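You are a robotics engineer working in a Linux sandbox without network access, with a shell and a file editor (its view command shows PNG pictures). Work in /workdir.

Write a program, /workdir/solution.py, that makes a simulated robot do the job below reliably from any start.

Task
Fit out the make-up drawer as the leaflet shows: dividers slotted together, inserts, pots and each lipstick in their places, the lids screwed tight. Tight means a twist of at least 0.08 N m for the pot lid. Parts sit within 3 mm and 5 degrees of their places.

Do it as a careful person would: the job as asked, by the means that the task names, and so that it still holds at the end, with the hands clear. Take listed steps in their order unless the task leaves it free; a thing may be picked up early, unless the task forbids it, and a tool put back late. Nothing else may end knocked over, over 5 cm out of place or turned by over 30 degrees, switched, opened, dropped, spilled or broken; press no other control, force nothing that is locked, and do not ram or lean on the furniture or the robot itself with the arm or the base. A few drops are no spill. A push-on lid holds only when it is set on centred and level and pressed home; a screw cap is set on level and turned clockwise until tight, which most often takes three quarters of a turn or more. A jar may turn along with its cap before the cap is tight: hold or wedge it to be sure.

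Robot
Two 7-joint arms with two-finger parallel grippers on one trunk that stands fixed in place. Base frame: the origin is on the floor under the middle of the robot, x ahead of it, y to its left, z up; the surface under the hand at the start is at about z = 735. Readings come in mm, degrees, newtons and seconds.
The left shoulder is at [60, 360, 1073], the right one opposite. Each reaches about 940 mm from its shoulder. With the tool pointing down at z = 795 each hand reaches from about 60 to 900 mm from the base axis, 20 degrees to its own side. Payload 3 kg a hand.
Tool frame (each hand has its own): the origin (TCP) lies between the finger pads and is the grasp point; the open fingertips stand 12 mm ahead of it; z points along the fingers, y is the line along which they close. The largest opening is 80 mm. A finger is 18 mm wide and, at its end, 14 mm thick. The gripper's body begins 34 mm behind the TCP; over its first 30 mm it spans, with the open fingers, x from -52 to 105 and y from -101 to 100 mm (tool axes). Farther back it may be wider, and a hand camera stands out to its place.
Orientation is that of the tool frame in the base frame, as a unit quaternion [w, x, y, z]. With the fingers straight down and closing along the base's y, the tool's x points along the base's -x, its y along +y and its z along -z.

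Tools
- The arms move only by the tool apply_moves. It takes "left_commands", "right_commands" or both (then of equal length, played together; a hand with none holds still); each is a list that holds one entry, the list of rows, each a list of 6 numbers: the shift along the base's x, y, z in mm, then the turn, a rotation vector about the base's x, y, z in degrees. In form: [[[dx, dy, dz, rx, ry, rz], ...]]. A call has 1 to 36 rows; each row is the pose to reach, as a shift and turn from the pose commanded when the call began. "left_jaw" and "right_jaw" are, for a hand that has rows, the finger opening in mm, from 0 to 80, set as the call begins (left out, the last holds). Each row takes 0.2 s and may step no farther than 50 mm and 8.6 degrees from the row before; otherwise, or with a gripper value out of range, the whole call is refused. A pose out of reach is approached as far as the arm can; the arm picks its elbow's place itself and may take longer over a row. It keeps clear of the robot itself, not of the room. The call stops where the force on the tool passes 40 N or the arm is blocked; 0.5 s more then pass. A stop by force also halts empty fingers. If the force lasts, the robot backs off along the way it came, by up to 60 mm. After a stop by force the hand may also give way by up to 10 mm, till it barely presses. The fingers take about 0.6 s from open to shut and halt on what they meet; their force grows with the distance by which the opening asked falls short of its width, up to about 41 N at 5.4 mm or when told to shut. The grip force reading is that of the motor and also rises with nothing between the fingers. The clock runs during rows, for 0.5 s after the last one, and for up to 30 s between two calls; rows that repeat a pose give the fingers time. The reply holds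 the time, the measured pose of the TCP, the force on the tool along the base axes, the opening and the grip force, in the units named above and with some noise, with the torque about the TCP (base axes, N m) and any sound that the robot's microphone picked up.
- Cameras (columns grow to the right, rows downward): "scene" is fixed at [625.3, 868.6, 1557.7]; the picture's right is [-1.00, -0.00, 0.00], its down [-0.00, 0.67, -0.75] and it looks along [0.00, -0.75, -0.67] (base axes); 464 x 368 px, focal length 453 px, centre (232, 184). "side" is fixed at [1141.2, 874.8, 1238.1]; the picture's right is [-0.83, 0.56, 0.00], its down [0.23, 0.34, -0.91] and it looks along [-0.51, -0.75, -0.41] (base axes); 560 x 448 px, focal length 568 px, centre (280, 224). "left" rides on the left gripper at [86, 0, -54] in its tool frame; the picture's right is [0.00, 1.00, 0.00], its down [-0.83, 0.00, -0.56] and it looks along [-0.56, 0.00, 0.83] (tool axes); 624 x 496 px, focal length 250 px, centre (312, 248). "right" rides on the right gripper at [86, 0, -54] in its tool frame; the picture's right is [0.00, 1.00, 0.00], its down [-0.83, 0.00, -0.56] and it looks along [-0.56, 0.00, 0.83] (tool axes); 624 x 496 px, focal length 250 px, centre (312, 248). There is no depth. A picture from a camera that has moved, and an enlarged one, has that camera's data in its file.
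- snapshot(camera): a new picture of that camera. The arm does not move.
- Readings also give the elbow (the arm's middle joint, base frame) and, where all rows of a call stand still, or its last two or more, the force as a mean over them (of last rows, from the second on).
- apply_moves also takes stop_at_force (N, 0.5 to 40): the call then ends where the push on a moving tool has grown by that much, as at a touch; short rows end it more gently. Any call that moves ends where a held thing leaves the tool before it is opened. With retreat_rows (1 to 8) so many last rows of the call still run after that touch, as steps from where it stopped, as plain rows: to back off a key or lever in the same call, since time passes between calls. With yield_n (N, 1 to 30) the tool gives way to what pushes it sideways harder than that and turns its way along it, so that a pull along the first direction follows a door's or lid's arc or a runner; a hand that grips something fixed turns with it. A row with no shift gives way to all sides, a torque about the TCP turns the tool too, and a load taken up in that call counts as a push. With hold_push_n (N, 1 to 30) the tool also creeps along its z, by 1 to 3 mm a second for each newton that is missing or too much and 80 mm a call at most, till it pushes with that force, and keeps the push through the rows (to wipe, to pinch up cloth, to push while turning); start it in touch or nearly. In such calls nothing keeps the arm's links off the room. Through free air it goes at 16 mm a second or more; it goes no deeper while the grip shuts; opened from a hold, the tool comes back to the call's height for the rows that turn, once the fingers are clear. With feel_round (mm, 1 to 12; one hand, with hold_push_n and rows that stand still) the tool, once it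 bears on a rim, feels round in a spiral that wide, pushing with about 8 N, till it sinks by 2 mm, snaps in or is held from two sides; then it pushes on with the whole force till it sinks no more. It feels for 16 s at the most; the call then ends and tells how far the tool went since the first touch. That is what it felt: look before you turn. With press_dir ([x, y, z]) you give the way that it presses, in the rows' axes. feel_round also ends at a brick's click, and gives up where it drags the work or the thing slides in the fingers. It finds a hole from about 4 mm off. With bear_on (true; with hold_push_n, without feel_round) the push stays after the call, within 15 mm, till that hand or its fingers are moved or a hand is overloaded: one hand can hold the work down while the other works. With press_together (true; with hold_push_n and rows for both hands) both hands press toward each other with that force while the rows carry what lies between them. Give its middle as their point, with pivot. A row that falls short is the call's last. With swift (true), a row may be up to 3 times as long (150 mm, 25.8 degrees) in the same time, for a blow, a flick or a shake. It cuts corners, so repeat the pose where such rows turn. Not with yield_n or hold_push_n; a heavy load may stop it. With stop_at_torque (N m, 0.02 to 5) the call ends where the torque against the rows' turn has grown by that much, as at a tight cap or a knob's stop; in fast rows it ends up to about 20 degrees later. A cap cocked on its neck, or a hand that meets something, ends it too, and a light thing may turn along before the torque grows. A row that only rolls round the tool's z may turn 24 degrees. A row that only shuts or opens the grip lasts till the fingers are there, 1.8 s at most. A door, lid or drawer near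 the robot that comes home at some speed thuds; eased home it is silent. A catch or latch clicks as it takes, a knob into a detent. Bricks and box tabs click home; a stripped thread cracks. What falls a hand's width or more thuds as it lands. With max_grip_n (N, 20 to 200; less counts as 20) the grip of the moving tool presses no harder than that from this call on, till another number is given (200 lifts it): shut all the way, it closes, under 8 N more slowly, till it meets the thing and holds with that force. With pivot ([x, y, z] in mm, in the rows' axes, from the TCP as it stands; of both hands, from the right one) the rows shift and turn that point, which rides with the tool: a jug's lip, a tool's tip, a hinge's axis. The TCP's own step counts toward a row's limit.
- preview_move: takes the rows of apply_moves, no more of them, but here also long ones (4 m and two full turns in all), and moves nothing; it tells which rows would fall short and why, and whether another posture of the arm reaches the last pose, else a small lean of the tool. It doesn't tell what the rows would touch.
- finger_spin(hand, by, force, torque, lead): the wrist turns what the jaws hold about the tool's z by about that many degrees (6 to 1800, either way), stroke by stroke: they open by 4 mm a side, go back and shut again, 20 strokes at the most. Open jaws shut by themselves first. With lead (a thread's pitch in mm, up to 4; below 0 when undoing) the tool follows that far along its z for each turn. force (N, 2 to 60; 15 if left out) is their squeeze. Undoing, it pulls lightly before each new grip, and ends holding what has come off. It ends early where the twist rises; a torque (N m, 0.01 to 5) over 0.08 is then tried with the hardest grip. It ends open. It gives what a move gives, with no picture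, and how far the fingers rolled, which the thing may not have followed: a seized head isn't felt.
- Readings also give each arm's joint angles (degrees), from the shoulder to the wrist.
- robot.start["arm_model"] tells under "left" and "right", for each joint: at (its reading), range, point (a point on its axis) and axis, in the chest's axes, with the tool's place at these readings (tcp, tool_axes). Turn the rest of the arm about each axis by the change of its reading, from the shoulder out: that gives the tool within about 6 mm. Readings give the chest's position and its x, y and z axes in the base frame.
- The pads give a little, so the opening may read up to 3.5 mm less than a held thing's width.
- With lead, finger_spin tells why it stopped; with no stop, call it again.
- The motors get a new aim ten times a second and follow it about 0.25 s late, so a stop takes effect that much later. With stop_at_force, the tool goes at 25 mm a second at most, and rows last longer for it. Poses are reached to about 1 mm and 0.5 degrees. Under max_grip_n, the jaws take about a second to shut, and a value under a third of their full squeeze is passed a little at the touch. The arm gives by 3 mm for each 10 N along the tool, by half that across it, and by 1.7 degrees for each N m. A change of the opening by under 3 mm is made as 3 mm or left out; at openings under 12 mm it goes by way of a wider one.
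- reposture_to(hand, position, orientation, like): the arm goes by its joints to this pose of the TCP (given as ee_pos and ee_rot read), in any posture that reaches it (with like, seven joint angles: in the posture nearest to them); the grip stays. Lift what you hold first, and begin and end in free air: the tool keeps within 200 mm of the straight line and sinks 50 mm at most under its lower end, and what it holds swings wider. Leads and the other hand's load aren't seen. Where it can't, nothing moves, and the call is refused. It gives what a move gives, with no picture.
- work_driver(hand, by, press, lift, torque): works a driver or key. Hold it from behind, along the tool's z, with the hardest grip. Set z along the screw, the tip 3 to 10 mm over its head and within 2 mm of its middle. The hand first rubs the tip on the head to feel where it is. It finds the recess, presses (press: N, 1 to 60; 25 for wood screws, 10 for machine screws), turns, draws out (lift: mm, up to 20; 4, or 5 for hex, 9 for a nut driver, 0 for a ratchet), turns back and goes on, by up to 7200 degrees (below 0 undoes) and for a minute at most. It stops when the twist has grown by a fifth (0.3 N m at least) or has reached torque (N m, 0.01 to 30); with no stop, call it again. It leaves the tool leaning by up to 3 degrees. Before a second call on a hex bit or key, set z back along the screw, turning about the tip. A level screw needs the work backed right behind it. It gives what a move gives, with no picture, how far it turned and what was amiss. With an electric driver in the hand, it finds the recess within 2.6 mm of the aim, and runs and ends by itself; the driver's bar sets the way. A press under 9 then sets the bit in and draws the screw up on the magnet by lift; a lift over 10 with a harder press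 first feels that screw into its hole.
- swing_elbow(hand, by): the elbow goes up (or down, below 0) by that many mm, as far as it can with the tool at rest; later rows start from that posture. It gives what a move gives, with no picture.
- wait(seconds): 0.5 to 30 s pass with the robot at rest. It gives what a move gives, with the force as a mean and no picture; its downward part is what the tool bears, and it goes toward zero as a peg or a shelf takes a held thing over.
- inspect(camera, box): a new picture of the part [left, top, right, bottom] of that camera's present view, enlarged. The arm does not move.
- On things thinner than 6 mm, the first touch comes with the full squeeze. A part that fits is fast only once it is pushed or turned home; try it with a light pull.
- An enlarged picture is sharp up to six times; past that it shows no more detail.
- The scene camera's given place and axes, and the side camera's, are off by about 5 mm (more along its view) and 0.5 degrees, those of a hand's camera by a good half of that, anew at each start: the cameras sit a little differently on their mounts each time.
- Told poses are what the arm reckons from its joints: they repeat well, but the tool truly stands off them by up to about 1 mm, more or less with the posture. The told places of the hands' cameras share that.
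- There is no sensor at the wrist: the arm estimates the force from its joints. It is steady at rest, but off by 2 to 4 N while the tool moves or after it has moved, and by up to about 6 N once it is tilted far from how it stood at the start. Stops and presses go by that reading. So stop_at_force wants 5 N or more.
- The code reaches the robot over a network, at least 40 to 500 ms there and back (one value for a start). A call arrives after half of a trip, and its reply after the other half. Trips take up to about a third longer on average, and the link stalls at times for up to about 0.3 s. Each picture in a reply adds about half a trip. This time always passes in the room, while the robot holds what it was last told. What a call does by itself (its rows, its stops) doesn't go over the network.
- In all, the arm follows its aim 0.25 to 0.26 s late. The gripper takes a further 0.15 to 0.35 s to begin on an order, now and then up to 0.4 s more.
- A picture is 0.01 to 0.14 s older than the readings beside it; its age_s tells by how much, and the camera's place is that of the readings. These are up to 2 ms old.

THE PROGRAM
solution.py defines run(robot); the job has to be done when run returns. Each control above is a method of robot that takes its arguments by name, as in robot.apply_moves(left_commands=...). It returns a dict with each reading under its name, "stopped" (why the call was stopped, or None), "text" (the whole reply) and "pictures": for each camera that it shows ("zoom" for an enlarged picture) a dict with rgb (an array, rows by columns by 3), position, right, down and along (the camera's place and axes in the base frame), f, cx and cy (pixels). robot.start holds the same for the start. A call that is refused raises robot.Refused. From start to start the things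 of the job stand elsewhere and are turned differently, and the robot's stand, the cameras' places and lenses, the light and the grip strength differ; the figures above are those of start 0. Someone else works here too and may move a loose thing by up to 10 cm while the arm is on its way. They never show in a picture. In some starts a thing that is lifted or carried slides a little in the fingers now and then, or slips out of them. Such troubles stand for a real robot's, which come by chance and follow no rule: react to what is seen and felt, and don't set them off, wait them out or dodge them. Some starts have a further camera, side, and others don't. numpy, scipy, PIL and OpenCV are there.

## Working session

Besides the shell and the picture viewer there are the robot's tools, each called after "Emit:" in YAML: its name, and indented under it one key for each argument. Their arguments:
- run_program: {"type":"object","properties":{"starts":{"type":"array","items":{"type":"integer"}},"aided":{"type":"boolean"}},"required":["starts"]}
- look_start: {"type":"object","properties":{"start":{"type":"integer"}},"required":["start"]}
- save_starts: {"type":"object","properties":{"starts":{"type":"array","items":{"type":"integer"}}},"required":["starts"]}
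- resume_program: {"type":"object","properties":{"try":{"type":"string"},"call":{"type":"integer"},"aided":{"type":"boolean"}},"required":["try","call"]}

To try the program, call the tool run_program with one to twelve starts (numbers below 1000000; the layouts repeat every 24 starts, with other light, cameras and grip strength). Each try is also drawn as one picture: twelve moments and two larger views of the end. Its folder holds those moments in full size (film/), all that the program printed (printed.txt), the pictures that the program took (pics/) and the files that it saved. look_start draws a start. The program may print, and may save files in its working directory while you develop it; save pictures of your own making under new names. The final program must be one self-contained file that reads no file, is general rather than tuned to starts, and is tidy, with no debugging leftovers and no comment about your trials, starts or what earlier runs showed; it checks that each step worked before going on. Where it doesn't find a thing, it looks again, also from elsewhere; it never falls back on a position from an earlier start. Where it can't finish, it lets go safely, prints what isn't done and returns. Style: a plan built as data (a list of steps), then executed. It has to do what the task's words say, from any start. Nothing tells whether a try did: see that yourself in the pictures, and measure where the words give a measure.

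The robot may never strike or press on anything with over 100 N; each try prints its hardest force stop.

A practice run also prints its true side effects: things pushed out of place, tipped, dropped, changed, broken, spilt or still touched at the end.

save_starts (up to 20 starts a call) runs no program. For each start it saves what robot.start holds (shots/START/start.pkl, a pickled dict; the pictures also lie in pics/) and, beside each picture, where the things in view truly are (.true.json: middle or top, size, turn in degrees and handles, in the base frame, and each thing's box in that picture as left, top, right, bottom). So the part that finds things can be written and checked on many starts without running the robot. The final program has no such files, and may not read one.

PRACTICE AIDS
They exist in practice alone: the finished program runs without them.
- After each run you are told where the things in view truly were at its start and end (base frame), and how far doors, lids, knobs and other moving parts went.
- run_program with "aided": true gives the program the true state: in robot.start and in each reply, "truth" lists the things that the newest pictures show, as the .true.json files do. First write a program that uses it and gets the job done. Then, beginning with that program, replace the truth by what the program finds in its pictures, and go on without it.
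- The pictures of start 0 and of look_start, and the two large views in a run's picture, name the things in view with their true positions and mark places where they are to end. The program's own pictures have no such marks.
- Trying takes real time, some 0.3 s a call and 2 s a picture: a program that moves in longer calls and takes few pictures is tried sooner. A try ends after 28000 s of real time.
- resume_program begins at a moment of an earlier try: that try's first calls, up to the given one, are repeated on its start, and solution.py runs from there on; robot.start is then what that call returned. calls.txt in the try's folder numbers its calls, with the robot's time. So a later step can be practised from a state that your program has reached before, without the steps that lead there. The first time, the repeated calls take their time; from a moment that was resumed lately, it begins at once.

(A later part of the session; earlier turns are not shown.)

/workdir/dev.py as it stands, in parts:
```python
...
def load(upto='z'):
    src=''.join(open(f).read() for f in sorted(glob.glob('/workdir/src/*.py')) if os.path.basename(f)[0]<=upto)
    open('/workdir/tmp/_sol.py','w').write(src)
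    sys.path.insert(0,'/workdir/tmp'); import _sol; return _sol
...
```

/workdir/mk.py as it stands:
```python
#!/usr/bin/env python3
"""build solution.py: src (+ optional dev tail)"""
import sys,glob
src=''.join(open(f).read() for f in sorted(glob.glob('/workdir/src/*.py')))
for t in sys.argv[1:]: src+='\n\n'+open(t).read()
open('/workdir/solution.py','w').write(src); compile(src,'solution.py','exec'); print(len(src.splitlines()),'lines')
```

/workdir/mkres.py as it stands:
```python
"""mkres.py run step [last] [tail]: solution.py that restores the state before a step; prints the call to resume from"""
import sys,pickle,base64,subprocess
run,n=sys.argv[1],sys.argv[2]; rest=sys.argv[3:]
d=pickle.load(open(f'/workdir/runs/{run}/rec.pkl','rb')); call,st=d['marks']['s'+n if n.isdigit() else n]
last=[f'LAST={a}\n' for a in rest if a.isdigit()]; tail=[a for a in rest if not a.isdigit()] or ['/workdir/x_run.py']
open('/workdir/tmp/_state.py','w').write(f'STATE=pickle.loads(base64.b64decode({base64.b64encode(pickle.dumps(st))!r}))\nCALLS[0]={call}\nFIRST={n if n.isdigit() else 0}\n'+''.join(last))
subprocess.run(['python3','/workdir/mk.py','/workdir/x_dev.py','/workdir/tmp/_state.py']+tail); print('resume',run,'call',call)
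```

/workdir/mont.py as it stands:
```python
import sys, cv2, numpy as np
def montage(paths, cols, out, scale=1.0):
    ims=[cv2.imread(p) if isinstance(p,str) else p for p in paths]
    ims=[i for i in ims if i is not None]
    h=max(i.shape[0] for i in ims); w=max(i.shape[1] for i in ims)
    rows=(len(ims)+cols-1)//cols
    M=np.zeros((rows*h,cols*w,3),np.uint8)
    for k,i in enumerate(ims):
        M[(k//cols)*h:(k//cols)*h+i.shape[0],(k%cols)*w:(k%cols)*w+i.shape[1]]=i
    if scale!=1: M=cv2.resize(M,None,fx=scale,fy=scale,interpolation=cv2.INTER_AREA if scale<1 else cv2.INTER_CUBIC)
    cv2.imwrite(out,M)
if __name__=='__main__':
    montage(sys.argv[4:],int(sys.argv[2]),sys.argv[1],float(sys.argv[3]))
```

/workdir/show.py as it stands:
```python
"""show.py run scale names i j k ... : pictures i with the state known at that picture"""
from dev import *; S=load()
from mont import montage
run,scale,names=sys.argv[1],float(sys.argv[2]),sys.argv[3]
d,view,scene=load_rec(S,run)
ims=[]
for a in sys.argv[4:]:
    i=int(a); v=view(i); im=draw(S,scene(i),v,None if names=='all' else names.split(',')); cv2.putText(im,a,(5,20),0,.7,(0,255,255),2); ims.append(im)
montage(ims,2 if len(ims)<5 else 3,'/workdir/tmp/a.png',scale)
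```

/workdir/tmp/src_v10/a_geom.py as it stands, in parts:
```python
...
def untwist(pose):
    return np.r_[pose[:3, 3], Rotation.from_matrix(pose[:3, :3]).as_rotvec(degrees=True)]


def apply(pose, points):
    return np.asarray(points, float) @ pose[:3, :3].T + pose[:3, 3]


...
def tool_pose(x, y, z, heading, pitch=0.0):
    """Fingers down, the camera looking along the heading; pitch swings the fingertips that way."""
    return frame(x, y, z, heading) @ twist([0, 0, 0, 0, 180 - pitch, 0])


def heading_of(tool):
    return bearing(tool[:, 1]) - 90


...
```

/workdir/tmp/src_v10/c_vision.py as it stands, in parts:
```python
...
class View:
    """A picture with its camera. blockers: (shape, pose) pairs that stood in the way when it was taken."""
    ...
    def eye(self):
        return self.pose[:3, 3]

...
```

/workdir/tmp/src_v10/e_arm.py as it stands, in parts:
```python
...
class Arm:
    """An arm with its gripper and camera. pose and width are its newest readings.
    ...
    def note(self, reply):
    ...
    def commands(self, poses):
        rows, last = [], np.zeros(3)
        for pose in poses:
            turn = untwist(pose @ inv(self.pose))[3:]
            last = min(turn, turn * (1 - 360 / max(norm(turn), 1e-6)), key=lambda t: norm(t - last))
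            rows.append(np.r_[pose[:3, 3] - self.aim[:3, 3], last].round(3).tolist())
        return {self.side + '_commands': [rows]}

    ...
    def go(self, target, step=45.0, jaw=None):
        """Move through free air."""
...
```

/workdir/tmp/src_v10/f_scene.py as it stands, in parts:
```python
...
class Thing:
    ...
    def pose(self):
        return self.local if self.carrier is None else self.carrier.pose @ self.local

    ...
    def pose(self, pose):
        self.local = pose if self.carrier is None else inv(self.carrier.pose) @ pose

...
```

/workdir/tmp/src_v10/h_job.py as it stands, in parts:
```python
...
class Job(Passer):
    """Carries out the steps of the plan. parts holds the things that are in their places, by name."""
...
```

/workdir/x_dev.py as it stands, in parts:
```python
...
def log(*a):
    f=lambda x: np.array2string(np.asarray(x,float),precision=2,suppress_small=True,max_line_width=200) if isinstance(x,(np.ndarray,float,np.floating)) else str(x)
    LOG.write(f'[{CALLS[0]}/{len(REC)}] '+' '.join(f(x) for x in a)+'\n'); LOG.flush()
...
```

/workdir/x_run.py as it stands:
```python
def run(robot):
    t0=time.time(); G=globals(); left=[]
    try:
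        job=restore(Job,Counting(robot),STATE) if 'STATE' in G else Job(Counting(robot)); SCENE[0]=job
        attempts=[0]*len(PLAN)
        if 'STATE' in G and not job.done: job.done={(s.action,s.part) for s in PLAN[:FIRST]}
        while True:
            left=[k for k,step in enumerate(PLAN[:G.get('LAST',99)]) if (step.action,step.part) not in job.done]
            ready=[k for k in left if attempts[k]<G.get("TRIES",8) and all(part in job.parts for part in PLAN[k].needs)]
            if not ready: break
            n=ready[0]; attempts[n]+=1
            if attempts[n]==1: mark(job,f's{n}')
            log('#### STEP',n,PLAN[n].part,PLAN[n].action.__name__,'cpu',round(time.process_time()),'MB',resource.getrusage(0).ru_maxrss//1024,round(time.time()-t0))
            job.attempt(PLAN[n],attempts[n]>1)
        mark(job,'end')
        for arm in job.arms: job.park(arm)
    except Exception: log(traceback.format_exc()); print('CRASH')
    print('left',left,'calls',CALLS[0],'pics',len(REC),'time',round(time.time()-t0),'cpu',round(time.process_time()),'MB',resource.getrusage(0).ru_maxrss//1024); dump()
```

```bash
cd /workdir; ls runs/059_start50; sed -n 183,208p runs/059_start50/calls.txt | cut -c1-420; python3 show.py 059_start50 0.9 "drawer,short divider,long divider" 50 51 53 54
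```

```text
calls.txt
film
film.png
log.txt
pics
printed.txt
rec.pkl
solution.py
183 318.3 s snapshot
184 320.4 s apply_moves
185 325.7 s apply_moves
186 329.8 s apply_moves
187 331.5 s apply_moves
188 331.7 s snapshot
189 332.0 s inspect
190 336.0 s apply_moves
191 338.4 s apply_moves
192 340.6 s apply_moves
193 343.4 s apply_moves
194 345.1 s apply_moves
195 346.8 s apply_moves
196 348.7 s apply_moves
197 350.2 s apply_moves
198 350.4 s snapshot
199 352.2 s apply_moves
200 357.5 s apply_moves
201 361.5 s apply_moves
202 363.2 s apply_moves
203 363.4 s snapshot
204 363.7 s inspect
205 366.7 s apply_moves
206 369.0 s apply_moves
207 371.1 s apply_moves
208 373.9 s apply_moves
```

View /workdir/tmp/a.png

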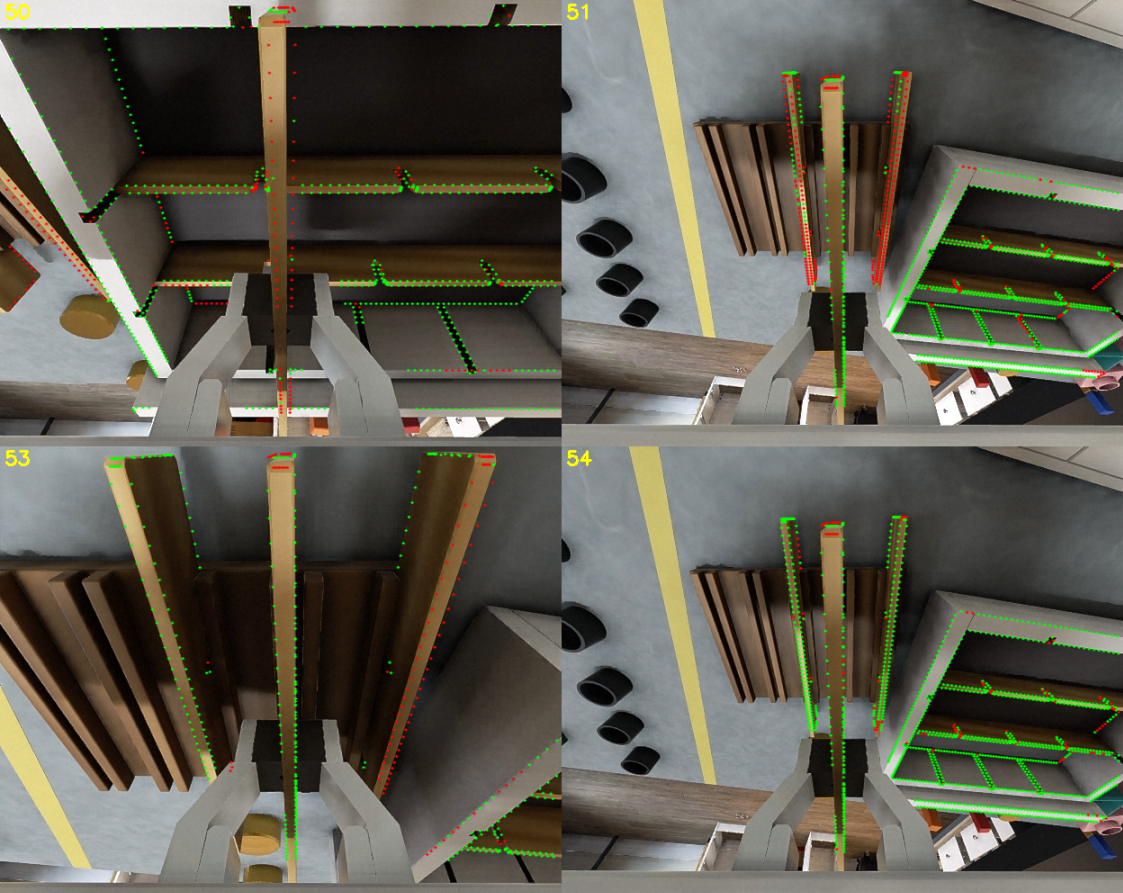

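```bash
cd /workdir; ls -d runs/*_start2 runs/*_start26; for d in $(ls -d runs/04[5-9]_start2 runs/0[45]*_start26 2>/dev/null); do echo == $d; awk '/STEP 3 /{f=1} /STEP 6 /{f=0} f' $d/log.txt | grep -E "load|miss|down|short right|way|groove" | cut -c1-150 | head -30; done; echo; for d in runs/059_start* runs/056_start*; do echo $d $(grep -c "  short " $d/log.txt) $(awk '/STEP 1 /{f=1} /STEP 6 /{f=0} f' $d/log.txt | grep "\] load" | head -5 | sed 's/.*load *\[//' | awk '{print $2}' | tr '\n' ' ') ' | ' $(awk '/STEP 1 /{f=1} /STEP 6 /{f=0} f' $d/log.txt | grep -A2 "\] groove" | awk 'NR%4==3' | sed 's/.*miss *\[//' | awk '{print $2}' | tr '\n' ' '); done
```

```text
runs/006_start2
runs/013_start2
runs/014_start2
runs/027_start2
runs/030_start26
runs/037_start26
runs/041_start26
runs/042_start26
runs/043_start26
== runs/041_start26
[176/61] way short divider right cost 1.08 at [12.  -0.  23.3] pitch 0 stretch [656, 508] 13. 13 15.
[189/66] load  [-2.2   0.59  0.06 -0.23  0.04  0.19] 0.95 [-1.62  0.74 -2.66 -0.27  4.99  0.31] 0.94 208 3.4
[193/68] load  [-2.1   0.57  0.1  -0.32  0.05  0.2 ] 0.96 [-1.44  0.59  2.2  -0.26  2.86  0.16] 0.95 228 3.4
[193/68] miss [1.71 0.22 0.47]
[196/70] load  [-3.07  0.61  0.08 -0.27 -0.01  0.19] 0.95 [-1.66  0.74 -1.71 -0.28  4.79  0.3 ] 0.92 218 3.4
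[196/70] miss [1.08 0.17 0.43]
[199/72] load  [-2.11  0.4   0.12 -0.33  0.07  0.07] 0.91 [-1.46  0.44  2.42 -0.29  2.84  0.09] 0.96 228 3.4
[199/72] miss [0.75 0.42 0.48]
[202/74] load  [-2.09  0.43  0.12 -0.34  0.05  0.06] 0.97 [-1.4   0.45  2.06 -0.27  2.92  0.07] 0.97 228 3.4
[202/74] miss [0.01 0.31 1.11]
[204/75] load  [-3.49  0.54  0.04 -0.15 -0.01  0.08] 0.98 [-0.73  0.52  5.17 -0.14 -2.07  0.04] 0.97 101 3.4
[205/75] down 0.05 [ 3.45  0.4  15.06 -0.31 -0.22  0.17] [ 1.4 -2.   0.8]
[215/77] way short divider right cost 1.09 at [12.  -0.  23.3] pitch 0 stretch [624, 449] 13. 13 15.
[228/82] load  [-2.17  0.6   0.05 -0.22 -0.04  0.2 ] 0.95 [-1.24  0.73 -0.24 -0.02  3.14  0.22] 0.93 206 3.4
[232/84] load  [-2.87  0.56  0.08 -0.31  0.05  0.25] 0.91 [-1.17  0.65  0.15 -0.24  3.07  0.24] 0.94 231 3.4
[232/84] miss [1.03 0.52 0.74]
[235/86] load  [-1.96  0.62  0.09 -0.19  0.08  0.19] 0.91 [-1.23  0.69  0.22 -0.02  3.    0.18] 0.93 226 3.4
[235/86] miss [0.69 0.87 0.55]
[238/88] load  [-3.03  0.61  0.08 -0.28  0.1   0.22] 0.94 [-1.32  0.71  0.77 -0.06  3.    0.19] 0.96 218 3.4
[238/88] miss [0.79 0.72 0.49]
[241/90] load  [-2.04  0.6   0.08 -0.24  0.03  0.19] 0.91 [-1.24  0.7   0.3  -0.    3.06  0.17] 0.94 226 3.4
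[241/90] miss [0.77 0.88 0.66]
[244/92] load SLID [-2.78  0.57  0.06 -0.2  -0.02  0.23] 0.85 [-1.65  0.82 -3.52 -0.06  5.53  0.37] 0.93 186 3.4
[244/92] miss [ 2.1   0.78 14.71]
[247/94] load SLID [-1.16  0.01  0.07 -0.08 -0.06 -0.04] 0.86 [-1.51 -0.15  6.97 -0.25 -7.32 -0.07] 0.95 211 3.4
[247/94] miss [ 1.73  0.69 20.88]
[250/95] load  [-0.65 -0.2   0.04 -0.15  0.03 -0.23] 1. [-0.65 -0.23  2.17 -0.13  0.01 -0.23] 1. 102 3.4
[251/95] down -0.21 [ 2.38  0.27 14.78 -0.01  0.11 -0.23] [2.8 1.9 0.2]
[261/97] way short divider right cost 1.73 at [-12.    0.   23.3] pitch 0 stretch [673, 383] 13. 13 15.
[275/102] load  [-0.45  0.73  0.04 -0.24  0.08  0.13] 1. [-1.15  0.76  0.86 -0.23 -1.77  0.11] 0.99 228 3.4
== runs/042_start26
== runs/043_start26

runs/059_start45 7 -0.19 -0. -0.08 0.01 0.04  |  0.18 -0.28 0.59 -0.09 0.12
runs/059_start46 10 -0.64 -0.61 -0.62 -0.62 -0.36  |  0.09 -1.17 0.31 -0.34 -0.17
runs/059_start47 4 -0.34 -0.35 -0.03 -0.28 -0.19  |  -0.41 -0.74 0.16 -0.29 -0.6
runs/059_start48 4 0.51 0.52 0.43 0.53 0.63  |  0.78 -0.39 -0.44 -0.31 -0.19
runs/059_start49 1 -0.06 -0.45 -0.34 -0.28 -0.51  |  -0.05 -0.8 -0.58 0.48 -0.23
runs/059_start50 29 -1.45 -1.37 -1.38 0.04 0.11  |  0.24 -0.01 2.06 2.36 -0.74
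runs/059_start51 6 0.47 0.05 0.65 0.53 0.54  |  0.79 0.81 0.89 0.11 0.07 0.5
runs/059_start52 7 0.5 0.37 0.2 0.22 0.45  |  -0.62 1.07 0.43 0.23 0.32
runs/056_start21 5 -0.35 -0.07 -0.39 -0.05 -0.39  |  -0.05 0.19 -0.1 0.07 0.5
runs/056_start37 7 -0.19 -0.14 -0.35 -0.06 -0.27  |  -0.22 0.54 0.47 0.21 -0.25
runs/056_start39 6 -0.65 0.1 -0.44 -0.11 -0.53  |  -0.32 -0.56 0.1 0.64 0.27
runs/056_start40 2 0.2 0.25 0.14 0.03 0.14  |  0.52 -0.33 0.62 -0.13 -0.12
runs/056_start41 17 0. -0.01 0.13 -0.06 load  |  0.33 -0.47 -0.06 0.5 0.3 0.82
runs/056_start42 2 -0.38 -0.1 -0.36 -0.02 -0.34  |  -0.9 -1.39 -0.48 0.34 -0.77
runs/056_start43 1 0.23 -0. 0.26 0.1 0.26  |  -0.71 0.28 -0.24 0.34 0.58
runs/056_start44 5 -0.27 0. -0.33 -0.12 -0.4  |  -0.22 -0.42 -0.85 -0.73 -0.25
```

```bash
cd /workdir; grep -h "stopped:" runs/056*/log.txt runs/047*/log.txt | cut -c1-260 | head -5; grep "  short " runs/059_start50/log.txt | cut -c1-100 | head -30; grep "  short " runs/056_start41/log.txt | cut -c1-100 | head -18; cat x_hold.py; cat mkpic.py
```

```text
[419/122]    stopped: stopped in row 4 (left hand): the held thing left the tool; the commanded pose is now the measured one
[480/140]    stopped: stopped in row 6 (left hand): the held thing left the tool; the commanded pose is now the measured one
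[957/289]    stopped: stopped in row 6 (left hand): the held thing left the tool; the commanded pose is now the measured one
[525/169]    stopped: stopped in row 5 (left hand): the held thing left the tool; the commanded pose is now the measured one
[684/223]    stopped: stopped in row 3 (left hand): the force on the tool passed its limit at 40 N (the readings are from after the stop); the commanded pose is now the measured one
[48/11]   short right [-0.18 -0.34  0.34] [-1.12  3.42  1.  ]
[55/13]   short right [ 0.03 -0.03 -0.09] [3.41 1.2  0.8 ]
[104/27]   short right [0.19 0.09 0.06] [ 3.17  0.9  -0.32]
[174/47]   short right [ 0.25 -0.14  0.18] [2.76 1.36 0.37]
[259/66]   short right [-0.15  0.12 -0.13] [2.63 1.72 0.06]
[311/79]   short right [-0.23  0.4  -0.02] [ 2.8   1.13 -0.09]
[365/90]   short right [ 0.15 -0.05 -0.14] [-1.72  2.59  0.6 ]
[372/93]   short right [-0.07  0.1   0.26] [ 3.42  1.15 -0.22]
[449/113]   short right [-0.3  -0.31 -0.01] [-1.36  3.07  0.44]
[482/122]   short right [ 0.04  0.32 -0.33] [ 2.74  1.81 -0.29]
[488/123]   short right [-0.04  0.04  0.18] [-0.81 -0.72 -3.69]
[505/127]   short right [ 0.51 -1.3  -0.27] [-7.78 -0.62 -4.54]
[506/127]   short right [ 0.51 -1.3  -0.27] [-8.88 -0.32 -4.14]
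[507/127]   short right [ 0.39 -1.13 -0.  ] [-8.28 -0.22 -2.84]
[517/130]   short right [ 0.21  0.13 -0.  ] [2.93 1.96 0.16]
[590/149]   short right [-17.96 -29.81 -33.34] [-2.06  1.82 24.84]
[591/149]   short right [-12.04 -85.32 -66.16] [-2.23  1.54 56.85]
[592/149]   short right [-11.93 -85.4  -65.99] [-2.32  0.71 57.23]
[627/159]   short right [-0.19 -0.02  0.07] [-1.11  3.09 -1.3 ]
[633/160]   short right [ 0.88 -2.68 -0.21] [-11.77   0.73 -24.49]
[634/160]   short right [ 0.79 -2.2  -0.37] [-12.47   1.73 -20.99]
[635/160]   short right [ 0.73 -2.29 -0.36] [-12.47   1.23 -17.69]
[714/182]   short right [-0.1  0.  -0.3] [3.33 0.88 0.28]
[808/202]   short left [ 25.06 -65.89 -42.74] [-179.99  -61.3     0.59]
[809/202]   short left [ 25.07 -65.98 -42.59] [-180.19  -61.3     0.49]
[810/202]   short left [ 25.07 -65.98 -42.59] [-180.19  -61.3     0.49]
[811/202]   short left [0. 0. 0.] [   0.     0.  -183.5]
[812/202]   short left [0. 0. 0.] [   0.     0.  -183.5]
[813/202]   short left [0. 0. 0.] [   0.     0.  -183.5]
[68/18]   short right [ 0.07 -0.14  0.06] [-1.54 -3.04  0.2 ]
[168/45]   short left [-1.41 -2.12 -0.29] [-2.23 -0.22 -2.41]
[169/45]   short left [-1.11 -1.85 -0.3 ] [-3.43  0.18 -0.71]
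[170/45]   short left [-0.85 -1.32 -0.3 ] [-5.43  0.28 -2.01]
[173/45]   short left [-0.85 -1.32 -0.3 ] [-4.93  0.48  0.7 ]
[174/45]   short left [-0.47 -0.95  0.14] [-6.53  0.28  0.5 ]
[175/45]   short left [-0.47 -0.95  0.14] [-6.53  0.18  0.5 ]
[176/45]   short left [-0.06 -0.23  0.02] [  -2.6    0.5 -176. ]
[177/45]   short left [ 0.02 -0.37  0.01] [  -5.     0.5 -147.6]
[178/45]   short left [-0.01 -0.48  0.01] [  -5.6    1.  -139.1]
[181/45]   short left [-0.23 -0.19  0.62] [-9.13  3.08  4.67]
[182/45]   short left [-0.19 -0.09  0.74] [-9.43  3.08  4.17]
[183/45]   short left [-0.19 -0.09  0.74] [-9.53  2.98  2.97]
[557/175]   short left [-0.    0.81  0.  ] [-1.15  0.   -3.25]
[588/188]   short left [ 0.  0. -0.] [-0.75  0.35 -3.5 ]
[804/252]   short left [-0.  0. -0.] [-1.3   0.05 -3.5 ]
[938/284]   short left [-0.41  0.24 -0.  ] [-1.15  0.45 -3.15]
# resume with a thing in the hand: carry it on to its place
_supply=Job.supply; _carry=Job.carry
def held(job): return next((t for t in job.things if isinstance(t.carrier,Arm)),None)
def supply(self,kind,place): return held(self) or _supply(self,kind,place)
def carry(self,thing,place):
    if not isinstance(thing.carrier,Arm): return _carry(self,thing,place)
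    arm=thing.carrier
    grip=min(top_grips(thing.shape,thing.kind.hold),key=lambda g: norm(untwist(thing.gripped@g.pose)))
    thing.local=thing.gripped; thing.way=Way(arm,grip,max(13,grip.width+14)); thing.origin=(arm,arm.pose)
    way=self.onward(thing,thing.way,place)[1]
    if globals().get('TORACK'): raise Trouble('test: back to the rack')
    self.put(thing,place,way)
Job.supply=supply; Job.carry=carry
"""mkpic.py run pic call first last [tails]: like mkres, with the state known at a picture"""
import sys,pickle,base64,subprocess
run,pic,call,first,last=sys.argv[1:6]
st=pickle.load(open(f'/workdir/runs/{run}/rec.pkl','rb'))['rec'][int(pic)]['state']
open('/workdir/tmp/_state.py','w').write(f'STATE=pickle.loads(base64.b64decode({base64.b64encode(pickle.dumps(st))!r}))\nCALLS[0]={call}\nFIRST={first}\nLAST={last}\n')
subprocess.run(['python3','/workdir/mk.py','/workdir/x_dev.py','/workdir/tmp/_state.py']+sys.argv[6:]+['/workdir/x_run.py'])
```

```bash
cd /workdir; cat > x_trace.py <<'EOF'
# trace of commanded against measured poses
CMD={}
_tplay=Arm.play
def tplay(self,poses,jaw=None,**o):
    rows=self.commands(poses)[self.side+'_commands'][0]; before=self.pose.copy(); stray=self.stray.copy()
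    try: return _tplay(self,poses,jaw,**o)
    finally:
        r=self.robot.last
        c=CMD.get(self.side,before[:3,3])+rows[-1][:3]
        if r['stopped']: c=self.pose[:3,3]
        CMD[self.side]=c
        log('   T',len(rows),np.array(rows[-1]),'moved',self.pose[:3,3]-before[:3,3],'off target',self.pose[:3,3]-poses[-1][:3,3],'off cmd',self.pose[:3,3]-c,'q',np.array(r[self.side+'_joint angles']),o,str(r['stopped'])[:30])
Arm.play=tplay
TRIES=1
EOF
python3 mkres.py 059_start50 3 4 x_trace.py x_run.py
```

```text
2385 lines
resume 059_start50 call 169
```

Emit:
resume_program:
  try: "059_start50"
  call: 169

```text
start 50: the program ran to its end; ended at 447 s after 79 calls; force stops 0; side effects: none; picture: runs/060_start50/film.png
truly, at the start (base frame, mm): make-up drawer middle [559.0, -492.0, 769.0], turned -176.0 degrees; long divider middle [901.0, -555.0, 759.0], turned -100.0 degrees; long divider middle [867.0, -549.0, 759.0], turned -100.0 degrees; short divider middle [832.0, -543.0, 759.0], turned -100.0 degrees; short divider middle [798.0, -536.0, 759.0], turned -100.0 degrees; short divider middle [763.0, -530.0, 759.0], turned -100.0 degrees; lipstick stand middle [324.0, -757.0, 755.0], turned 103.0 degrees; ring pad middle [329.0, -494.0, 755.0], turned 82.0 degrees; pin caddy middle [345.0, -379.0, 754.0], turned -167.0 degrees; red lipstick middle [486.0, -302.0, 760.0], turned -73.0 degrees; orange lipstick middle [564.0, -292.0, 760.0], turned 84.0 degrees; black lipstick middle [344.0, -616.0, 760.0], turned 115.0 degrees; blue lipstick middle [204.0, -254.0, 760.0], turned -83.0 degrees; square pot middle [255.0, -318.0, 753.0], turned 122.0 degrees; square pot middle [264.0, -411.0, 753.0], turned 174.0 degrees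; square pot middle [236.0, -486.0, 753.0], turned 179.0 degrees
truly, at the end (base frame, mm): make-up drawer middle [555.0, -492.0, 769.0], turned -176.0 degrees; long divider middle [555.0, -481.0, 755.0], turned 4.0 degrees; long divider middle [560.0, -545.0, 755.0], turned 4.0 degrees; short divider middle [796.0, -539.0, 759.0], turned -77.0 degrees; short divider middle [762.0, -546.0, 759.0], turned -77.0 degrees; short divider middle [728.0, -555.0, 759.0], turned -77.0 degrees; lipstick stand middle [324.0, -757.0, 755.0], turned 103.0 degrees; ring pad middle [329.0, -494.0, 755.0], turned 82.0 degrees; pin caddy middle [345.0, -379.0, 754.0], turned -167.0 degrees; red lipstick middle [486.0, -302.0, 760.0], turned -73.0 degrees; orange lipstick middle [564.0, -292.0, 760.0], turned 84.0 degrees; black lipstick middle [344.0, -616.0, 760.0], turned 115.0 degrees; blue lipstick middle [204.0, -254.0, 760.0], turned -83.0 degrees; square pot middle [255.0, -318.0, 753.0], turned 122.0 degrees; square pot middle [264.0, -411.0, 753.0], turned 174.0 degrees; square pot middle [236.0, -486.0, 753.0], turned 179.0 degrees
left short divider: the short divider did not go in
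left [3] calls 248 pics 15 time 85 cpu 6 MB 158
```

```bash
cd /workdir; cut -c1-300 runs/060_start50/log.txt | sed 's/  */ /g' | head -70
```

```text
[173/0] == mark s3
[173/0] #### STEP 3 left short divider fit_in cpu 0 MB 101 2
[174/0] way short divider right cost 1.07 at [12. -0. 23.3] pitch 0 stretch [653, 506] 13. 13 15.
[175/0] T 15 [213.45 -76.02 9.5 -0.19 -0.28 99.3 ] moved [213.1 -75.9 9.1] off target [-0.35 0.12 -0.4 ] off cmd [-0.35 0.12 -0.4 ] q [ -5.7 49.1 -13.4 79.3 13. 52.9 -126.1] {} None
[176/1] host rack [ 0.81 -0.02 0.17 0.32 0.08 0.07] 0.81 884
[176/1] relook short divider [-0.13 -0.22 0. 0. 0. -0.14] 0.95 166
[177/2] watch []
[178/2] T 4 [ 2.35 0.08 -48.28 -0.07 -0.04 -0.32] moved [ 4.85 1.07 -47.73] off target [2.5 1. 0.54] off cmd [-0.2 0.15 0.28] q [ -5.2 54.5 -14. 77.4 15.2 49.6 -126.6] {} None
[179/3] host rack [-0.2 -0.07 0.52 0.09 0.17 0.07] 0.92 728
[179/3] relook short divider [-0.01 0.02 0. -0. 0. -0. ] 0.99 164
[180/3] T 9 [ 0.24 -0.08 -28.93 0.14 0.24 0.07] moved [ 2.93 0.81 -28.96] off target [ 2.69 0.89 -0.03] off cmd [-0.04 0.32 0.11] q [ -5.8 57.8 -13.2 75.9 15.3 47.7 -126.5] {'stop_at_force': 7.0} None
[181/3] T 3 [-2.69 -0.89 0.03 0.15 0.27 0.07] moved [-2. -0.8 0. ] off target [ 0.69 0.09 -0.03] off cmd [0.65 0.41 0.08] q [ -6.1 57.7 -13. 76. 15.4 48.2 -126.8] {'stop_at_force': 7.0} None
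[181/3] grip short divider [ 0.07 -0.69 0.03 0.03 -0.22 0.07]
[182/3] T 5 [ 0. 0. 0. 0. 0. -0.] moved [-1. -0.7 0.5] off target [-0.65 -0.65 0.49] off cmd [-0.35 -0.29 0.58] q [ -5.9 57.7 -13.3 75.9 15.1 48.5 -126.5] {} None
[183/3] T 6 [-0.44 -0.44 25.32 -0. -0. 0. ] moved [ 0.2 0.1 24.9] off target [ 0.2 0.1 -0.1] off cmd [0.29 0.25 0.16] q [ -5.7 54.8 -13.5 77.2 14.4 50. -126.3] {} None
[184/3] T 5 [ 0.15 0.07 84.86 -0. -0. 0. ] moved [ 0. 0.7 84.5] off target [ 0. 0.7 -0.44] off cmd [ 0.14 0.88 -0.2 ] q [ -5.3 46.5 -14.1 78.7 12.2 56.7 -125.2] {} None
[185/3] T 7 [-152.81 36.12 34.76 0.02 -0.35 -9.24] moved [-152.6 35.2 34.9] off target [ 0.21 -0.37 -0.21] off cmd [ 0.35 -0.05 -0.07] q [ 2.8 18. -19.7 120.9 9.1 42.5 -117. ] {} None
[186/4] host drawer [ 0.12 -0.32 -0.07 -0.09 -0.05 0.02] 0.89 1265
[187/4] T 3 [ 3.04 0.86 -0.18 -0.12 -0.07 -0.2 ] moved [6.21 1.49 0.33] off target [3.35 0.33 0.33] off cmd [0.31 0.19 0.31] q [ 2.9 18.4 -19.6 120.4 9.2 42.7 -116.8] {} None
[187/4] short right [0.11 0.12 0.28] [3.35 0.33 0.33]
[188/4] T 3 [-3.35 -0.33 -0.33 -0.11 -0.12 -0.28] moved [-4.1 -0.1 -0.1] off target [-0.75 0.23 0.23] off cmd [-0.44 0.43 0.54] q [ 2.9 17.6 -19.7 121.7 9.3 41.4 -116.6] {} None
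[189/4] T 23 [ 0.37 -0.12 -84.55 -0.06 0.61 0.37] moved [ 0.6 -0.7 -84.6] off target [-0.15 -0.47 0.07] off cmd [-0.21 -0.16 0.5 ] q [ 1.3 28. -17.3 121.1 15. 33.1 -121. ] {'stop_at_force': 7.0} None
[190/4] T 19 [ 0.05 0.16 -26.02 -0.2 -0.04 -0.2 ] moved [ 0.4 0.8 -18.1] off target [0.25 0.33 7.97] off cmd [0. 0. 0.] q [ 0.5 30.3 -16.3 120.5 15.8 31.5 -121.1] {'stop_at_force': 7.0} stopped in row 16 (right hand)
[190/4] rim -0.03 [-0.9 -1.3 1.2]
[191/4] T 5 [ 0. 0. 6. -0. 0. -0.] moved [ 0.1 -0.4 5.8] off target [ 0.1 -0.4 -0.2] off cmd [ 0.1 -0.4 -0.2] q [ 0.7 29.6 -16.5 120.6 15.4 32. -120.9] {} None
[193/6] load [ 0. -1.43 0.1 0.11 -0.06 0.05] 0.87 0.59 332 3.4
[193/6] host drawer [-0.2 0.09 0.09 -0.05 0.01 0.01] 0.85 1707
[193/6] groove [-0. -0.31 0. 0. -0. -0.09] 1. 116
[193/6] miss [ 0.41 -8.74 3.12 -0.19 0.1 0.08] [ 0.05 -0.2 -0.1 ] 2
[194/6] T 9 [ 8.74 0.81 -3.21 -0. -0. -0. ] moved [10.76 1.95 -3.13] off target [ 2.07 0.94 -0.02] off cmd [-0.24 0.19 -0.18] q [ 0.5 30.9 -16.1 118.8 15.4 32.5 -120.5] {'stop_at_force': 7} None
[194/6] miss [-0.8 2.14 -0.02 -0.18 0.11 0.08] [ 0. 0. -0.] 1
[195/6] T 8 [-2.08 -0.94 0.02 -0. 0. -0. ] moved [-1.6 -1.6 0.4] off target [ 0.48 -0.66 0.38] off cmd [ 0.24 -0.47 0.2 ] q [ 0.3 30.7 -16.1 119.1 15.4 32.4 -120.6] {'stop_at_force': 7} None
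[195/6] miss [ 0.69 0.43 0.38 -0.18 0.11 0.08] [ 0.24 -0.33 0.19] 2
[196/6] T 25 [ -0.23 0.37 -33.99 -0. 0. -0. ] moved [ 0.1 0.3 -3.1] off target [ 0.57 -0.4 31.08] off cmd [0. 0. 0.] q [ 0.2 31.1 -15.8 119. 15.4 32.1 -120.6] {'stop_at_force': 7.0} stopped in row 7 (right hand):
[196/6] down 31.08 [ 0.41 0.56 31.08 -0.18 0.11 0. ] [-1.2 -0.2 0.4]
[196/6] RETRY
[197/6] T 11 [-0.1 -0.3 63.1 0. 0. 0.08] moved [-1.5 0.2 62.9] off target [-1.4 0.5 -0.2] off cmd [-1.4 0.5 -0.2] q [ 1.6 23.2 -18. 120.1 11.3 38.6 -117.9] {} None
[197/6] TROUBLE left short divider the short divider did not go in
[198/6] T 5 [ 0. 0. 0. -0. 0. -0.] moved [ 0.1 0. -0.1] off target [-0.6 0.25 -0.2 ] off cmd [-1.3 0.5 -0.3] q [ 1.6 23.2 -18. 120.1 11.3 38.5 -117.9] {} None
[199/6] T 4 [-0.4 0.17 35.16 -0. 0. -0. ] moved [ 0.1 0. 35.3] off target [0.1 0. 0.01] off cmd [-0.8 0.33 -0.16] q [ 2.2 19.3 -18.8 119.8 9.1 42.6 -116.4] {} None
[200/6] T 6 [151.5 -36.08 -0. 0.05 -0.25 9.43] moved [151.2 -35.5 -0.2] off target [-0.23 0.58 -0.19] off cmd [-1.1 0.92 -0.36] q [ -4.7 44.6 -14.9 77.6 12.3 59.1 -125.2] {} None
[201/6] T 4 [ 0.04 -0.12 -28.78 0.09 0.17 0.01] moved [ -0.7 -0.7 -28.5] off target [-0.93 -0.12 0.13] off cmd [-1.84 0.33 -0.08] q [ -5.2 46.8 -14.2 78.2 12.5 56.4 -125.3] {} None
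[202/7] host rack [ 0.06 -2.04 -0.01 0.27 0.01 -0.11] 0.77 763
[203/7] T 3 [ 0.27 0.46 0.11 0.02 0.03 -0.06] moved [3.27 1.73 0.13] off target [2.23 1.18 0.13] off cmd [-1.11 0.77 0.02] q [ -5.1 46.9 -14.2 78. 12.5 56.4 -125.3] {} None
[204/7] T 23 [ -2.23 -1.18 -85.42 0.04 0.06 -0.1 ] moved [ -1.5 -1.6 -85.1] off target [ 0.73 -0.42 0.32] off cmd [-0.38 0.35 0.34] q [ -6.7 55. -12.2 76.4 12.9 50.1 -125.5] {'stop_at_force': 7.0} None
[205/7] T 19 [ -0.37 0.21 -26.16 0.01 -0.36 -0.03] moved [ 0. 0.3 -17.2] off target [ 0.73 -0.12 9.12] off cmd [0. 0. 0.] q [ -7.1 56.8 -11.6 75.8 13. 48.8 -125.5] {'stop_at_force': 7.0} stopped in row 16 (right hand)
[205/7] rim 1.12 [-1.4 -0.1 1.3]
[206/7] T 5 [ 0. 0. 6. 0. 0. -0.] moved [-0.2 0.1 5.6] off target [-0.2 0.1 -0.4] off cmd [-0.2 0.1 -0.4] q [ -7.1 56.1 -11.6 76.2 12.8 49.1 -125.5] {} None
[208/9] load [ 0. -0.08 0.08 0.09 -0.05 0. ] 0.87 0.64 336 3.4
[208/9] host rack [ 0.22 -0.12 0.62 0.26 0.1 -0. ] 0.89 949
[208/9] miss [ 0.43 3.29 2.87 -0.16 -0.12 0.03] [-0.1 0.05 -0.2 ] 2
[209/9] T 7 [-3.39 -0.28 -3.08 0. 0. -0. ] moved [-1.21 0.83 -3.02] off target [ 2.08 1.16 -0.14] off cmd [-0.51 -0.02 -0.02] q [ -7.2 55.8 -11.5 77.3 12.8 48.3 -125.6] {'stop_at_force': 7} None
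[209/9] miss [-0.68 2.33 -0.13 -0.09 -0.04 -0.06] [ 0. 0. -0.] 1
[210/9] T 8 [-2.12 -1.2 0.12 0. 0. -0. ] moved [-1.8 -1.3 -0.9] off target [ 0.31 -0.1 -1.02] off cmd [-0.2 -0.11 -1.04] q [ -7.3 55.6 -11.4 77.8 12.8 48. -125.8] {'stop_at_force': 7} None
[210/9] miss [ 0.2 0.24 -1.04 -0.18 -0.11 -0.06] [ 0.16 -0.05 -0.51] 2
[211/9] T 11 [ -0.08 0.12 -13.47 0. 0. 0. ] moved [-0.3 0.3 -2.2] off target [-0.06 0.13 10.76] off cmd [0. 0. 0.] q [ -7.4 55.7 -11.3 77.9 12.7 47.8 -125.7] {'stop_at_force': 7.0} stopped in row 6 (right hand):
[211/9] down 7.76 [-0.16 0.01 7.76 -0.18 -0.11 -0.06] [-1.2 -1. 1.9]
[211/9] RETRY
[212/9] T 11 [ 0.3 -0.3 62.2 0. 0. 0. ] moved [-0.6 -0.4 62.1] off target [-0.9 -0.1 -0.1] off cmd [-0.9 -0.1 -0.1] q [ -7.1 49.1 -11.7 80. 11.3 52.2 -125.1] {} None
[213/9] T 5 [ 0. 0. 0. 0. 0. -0.] moved [ 0. 0. -0.1] off target [-0.45 -0.05 -0.15] off cmd [-0.9 -0.1 -0.2] q [ -7.1 49.1 -11.7 80. 11.3 52.2 -125.1] {} None
[214/9] T 3 [-0.3 -0.03 3.83 0. 0. -0. ] moved [0. 0. 3.6] off target [ 0. 0. -0.33] off cmd [-0.6 -0.07 -0.43] q [ -7.1 48.7 -11.7 80.1 11.2 52.5 -125.1] {} None
[215/9] T 4 [ 5.82 1.42 37.38 0.15 -0.15 0.06] moved [ 6.4 1.3 37.9] off target [ 0.58 -0.12 0.27] off cmd [-0.02 -0.19 0.08] q [ -7.1 46.4 -11.8 78.1 10.3 56.6 -124.3] {} None
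[216/10] host rack [ 0.13 0.2 -0.08 0.26 0.01 -0.02] 0.76 763
[217/10] T 3 [ 2.56 1.06 0.21 0.08 -0.14 -0.03] moved [ 4.76 2.64 -0.1 ] off target [ 2.66 1.48 -0.1 ] off cmd [-0.28 0.36 -0.63] q [ -7.2 46.6 -11.5 77.7 10.6 56.5 -124.4] {} None
[217/10] short right [ 0.39 -0.19 0.05] [ 2.66 1.48 -0.1 ]
[218/10] T 3 [-2.66 -1.49 0.1 -0.39 0.19 -0.05] moved [-2.6 -2.4 0.5] off target [ 0.06 -0.92 0.4 ] off cmd [-0.22 -0.56 -0.23] q [ -6.9 46.1 -11.9 78.8 10.1 55.8 -124.3] {} None
[219/10] T 23 [ -0.03 0.46 -85.24 0.34 0.2 0.04] moved [ 0.1 1.3 -85. ] off target [0.16 0.38 0.44] off cmd [-0.09 0.28 0.01] q [ -7.2 54.6 -11.5 76.8 12.3 49.9 -125.2] {'stop_at_force': 7.0} None
[220/10] T 19 [ -0.05 -0.13 -26.15 0.06 -0.16 0.04] moved [ 0.7 -0.3 -18.4] off target [0.86 0.08 8.04] off cmd [0. 0. 0.] q [ -7.7 56.7 -10.8 75.9 12.3 48.5 -125.3] {'stop_at_force': 7.0} stopped in row 19 (right hand)
[220/10] rim 0.04 [-1.1 -1.3 1. ]
[221/10] T 5 [ 0. 0. 6. 0. 0. -0.] moved [-0.9 0.1 6. ] off target [-0.9 0.1 0. ] off cmd [-0.9 0.1 0. ] q [ -7.6 55.8 -10.9 76.5 12.2 48.7 -125.3] {} None
```

```bash
cd /workdir; cat > t49.py <<'EOF'
from dev import *; S=load()
import pickle,glob
np.set_printoptions(precision=2,suppress=True,linewidth=200)
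for r in sorted(glob.glob('runs/05[69]_start*')):
    st=pickle.load(open(r+'/rec.pkl','rb'))['marks']['s1'][1]
    print(r,*[np.r_[a['camera'][:3,3],S.untwist(a['camera'])[3:]] for a in st['arms']])
for f in sorted(glob.glob('shots/*/start.pkl'))[:8]:
    s=pickle.load(open(f,'rb')); out=[]
    for side in ('left','right'):
        w,x,y,z=s[side+'_ee_rot']; P=np.eye(4); P[:3,:3]=S.Rotation.from_quat([x,y,z,w]).as_matrix(); P[:3,3]=s[side+'_ee_pos']
        out.append(S.untwist(np.linalg.inv(P)@S.View(s['pictures'][side]).told))
    print(f,*out)
EOF
python3 t49.py
```

```text
runs/056_start21 [ 86.6   -0.2  -54.2  -26.77 -26.8   87.03] [ 87.8    0.3  -53.5  -26.73 -26.84  87.02]
runs/056_start37 [ 86.41  -0.1  -54.13 -26.81 -26.89  87.04] [ 87.4   -0.3  -54.   -26.77 -26.88  87.03]
runs/056_start39 [ 86.5   -0.4  -54.1  -26.76 -26.76  87.09] [ 86.9    1.1  -53.9  -26.74 -26.82  87.17]
runs/056_start40 [ 86.1    0.53 -54.1  -26.71 -26.8   87.05] [ 85.4   -1.1  -53.8  -26.66 -26.84  87.03]
runs/056_start41 [ 86.7    0.   -54.1  -26.83 -26.81  87.07] [ 85.5    1.4  -53.9  -26.8  -26.86  87.09]
runs/056_start42 [ 85.9   -0.2  -54.   -26.76 -26.89  87.18] [ 86.3   -1.3  -53.6  -26.81 -26.87  87.13]
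runs/056_start43 [ 85.9    0.   -54.1  -26.92 -26.79  87.02] [ 86.8   -1.6  -53.7  -26.84 -26.85  87.05]
runs/056_start44 [ 86.19  -0.59 -54.27 -26.65 -26.67  87.1 ] [ 87.4   -0.2  -53.4  -26.75 -26.65  87.11]
runs/059_start45 [ 86.71  -0.2  -53.93 -26.87 -26.74  87.21] [ 87.6    1.12 -53.7  -26.87 -26.75  87.1 ]
runs/059_start46 [ 86.7   -0.3  -53.9  -26.78 -26.94  87.04] [ 88.     0.82 -54.   -26.86 -26.99  86.96]
runs/059_start47 [ 86.4   -0.23 -54.1  -26.77 -26.85  87.09] [ 86.9    1.   -53.3  -26.77 -26.85  87.06]
runs/059_start48 [ 86.3    0.2  -54.3  -26.92 -26.82  87.07] [ 85.3   -0.43 -53.8  -26.93 -26.87  87.11]
runs/059_start49 [ 85.9   -0.1  -54.1  -26.77 -26.83  87.01] [ 87.11  -0.8  -53.43 -26.71 -26.89  87.03]
runs/059_start50 [ 85.81  -0.3  -53.93 -26.81 -26.86  87.1 ] [ 87.1   -1.5  -53.5  -26.82 -26.82  87.1 ]
runs/059_start51 [ 86.71   0.47 -54.03 -26.84 -26.88  87.12] [ 85.5    1.6  -53.7  -26.77 -26.8   87.08]
runs/059_start52 [ 86.91   0.3  -54.03 -26.89 -26.83  87.02] [ 85.     1.3  -53.3  -26.84 -26.8   87.04]
shots/0/start.pkl [ 86.     0.1  -54.   -26.72 -26.94  87.05] [ 85.39  -1.07 -53.77 -26.75 -26.84  87.1 ]
shots/1/start.pkl [ 86.6    0.26 -54.1  -26.76 -26.8   87.2 ] [ 85.7    1.3  -53.6  -26.75 -26.75  87.18]
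shots/10/start.pkl [ 85.6    0.4  -54.2  -26.87 -26.81  87.05] [ 84.91  -1.5  -53.43 -26.84 -26.8   87.  ]
shots/11/start.pkl [ 86.2   -0.3  -54.1  -26.77 -26.87  87.09] [ 87.5   -0.44 -53.78 -26.71 -26.88  87.13]
shots/12/start.pkl [ 85.7    0.2  -53.7  -26.92 -26.77  86.99] [ 85.1   -1.   -53.5  -26.88 -26.77  87.03]
shots/13/start.pkl [ 86.9    0.6  -54.1  -26.86 -26.8   87.06] [ 84.9    1.24 -53.7  -26.8  -26.77  87.03]
shots/14/start.pkl [ 86.2   -0.43 -54.2  -26.85 -26.64  87.13] [ 87.1    0.73 -53.9  -26.9  -26.63  87.05]
shots/15/start.pkl [ 85.9   -0.46 -53.9  -26.72 -26.76  87.08] [ 87.8    0.   -53.3  -26.71 -26.73  87.1 ]
```

```bash
cd /workdir; cat > x_cam.py <<'EOF'
def run(robot):
    job=Job(robot); np.set_printoptions(precision=2,suppress=True,linewidth=200)
    def show(arm,tag):
        arm.note(robot.wait(seconds=0.5)); r=robot.snapshot(camera=arm.side); told=View(r['pictures'][arm.side]).told
        print(arm.side,tag,arm.pose[:3,3].round(),round(heading_of(arm.pose)),'tool',untwist(inv(arm.pose)@told),'base',told[:3,3]-apply(arm.pose,[86,0,-54]))
        return r
    for arm in job.arms: r=show(arm,'start')
    print([k for k in r],r['text'][:600])
    for arm in job.arms:
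        arm.go(arm.parking); show(arm,'parked')
    for arm in job.arms:
        for x,y,z,h in ((500,300,1050,0),(500,300,1050,-90),(500,300,1050,90),(750,300,1050,0),(600,0,1050,0),(600,0,930,0),(400,500,1000,0)):
            arm.go(tool_pose(x,y*arm.sign,z,h*arm.sign)); show(arm,'')
        arm.go(arm.parking)
    for arm in job.arms: r=show(arm,'end')
EOF
python3 mk.py x_dev.py x_cam.py
```

```text
2360 lines
```

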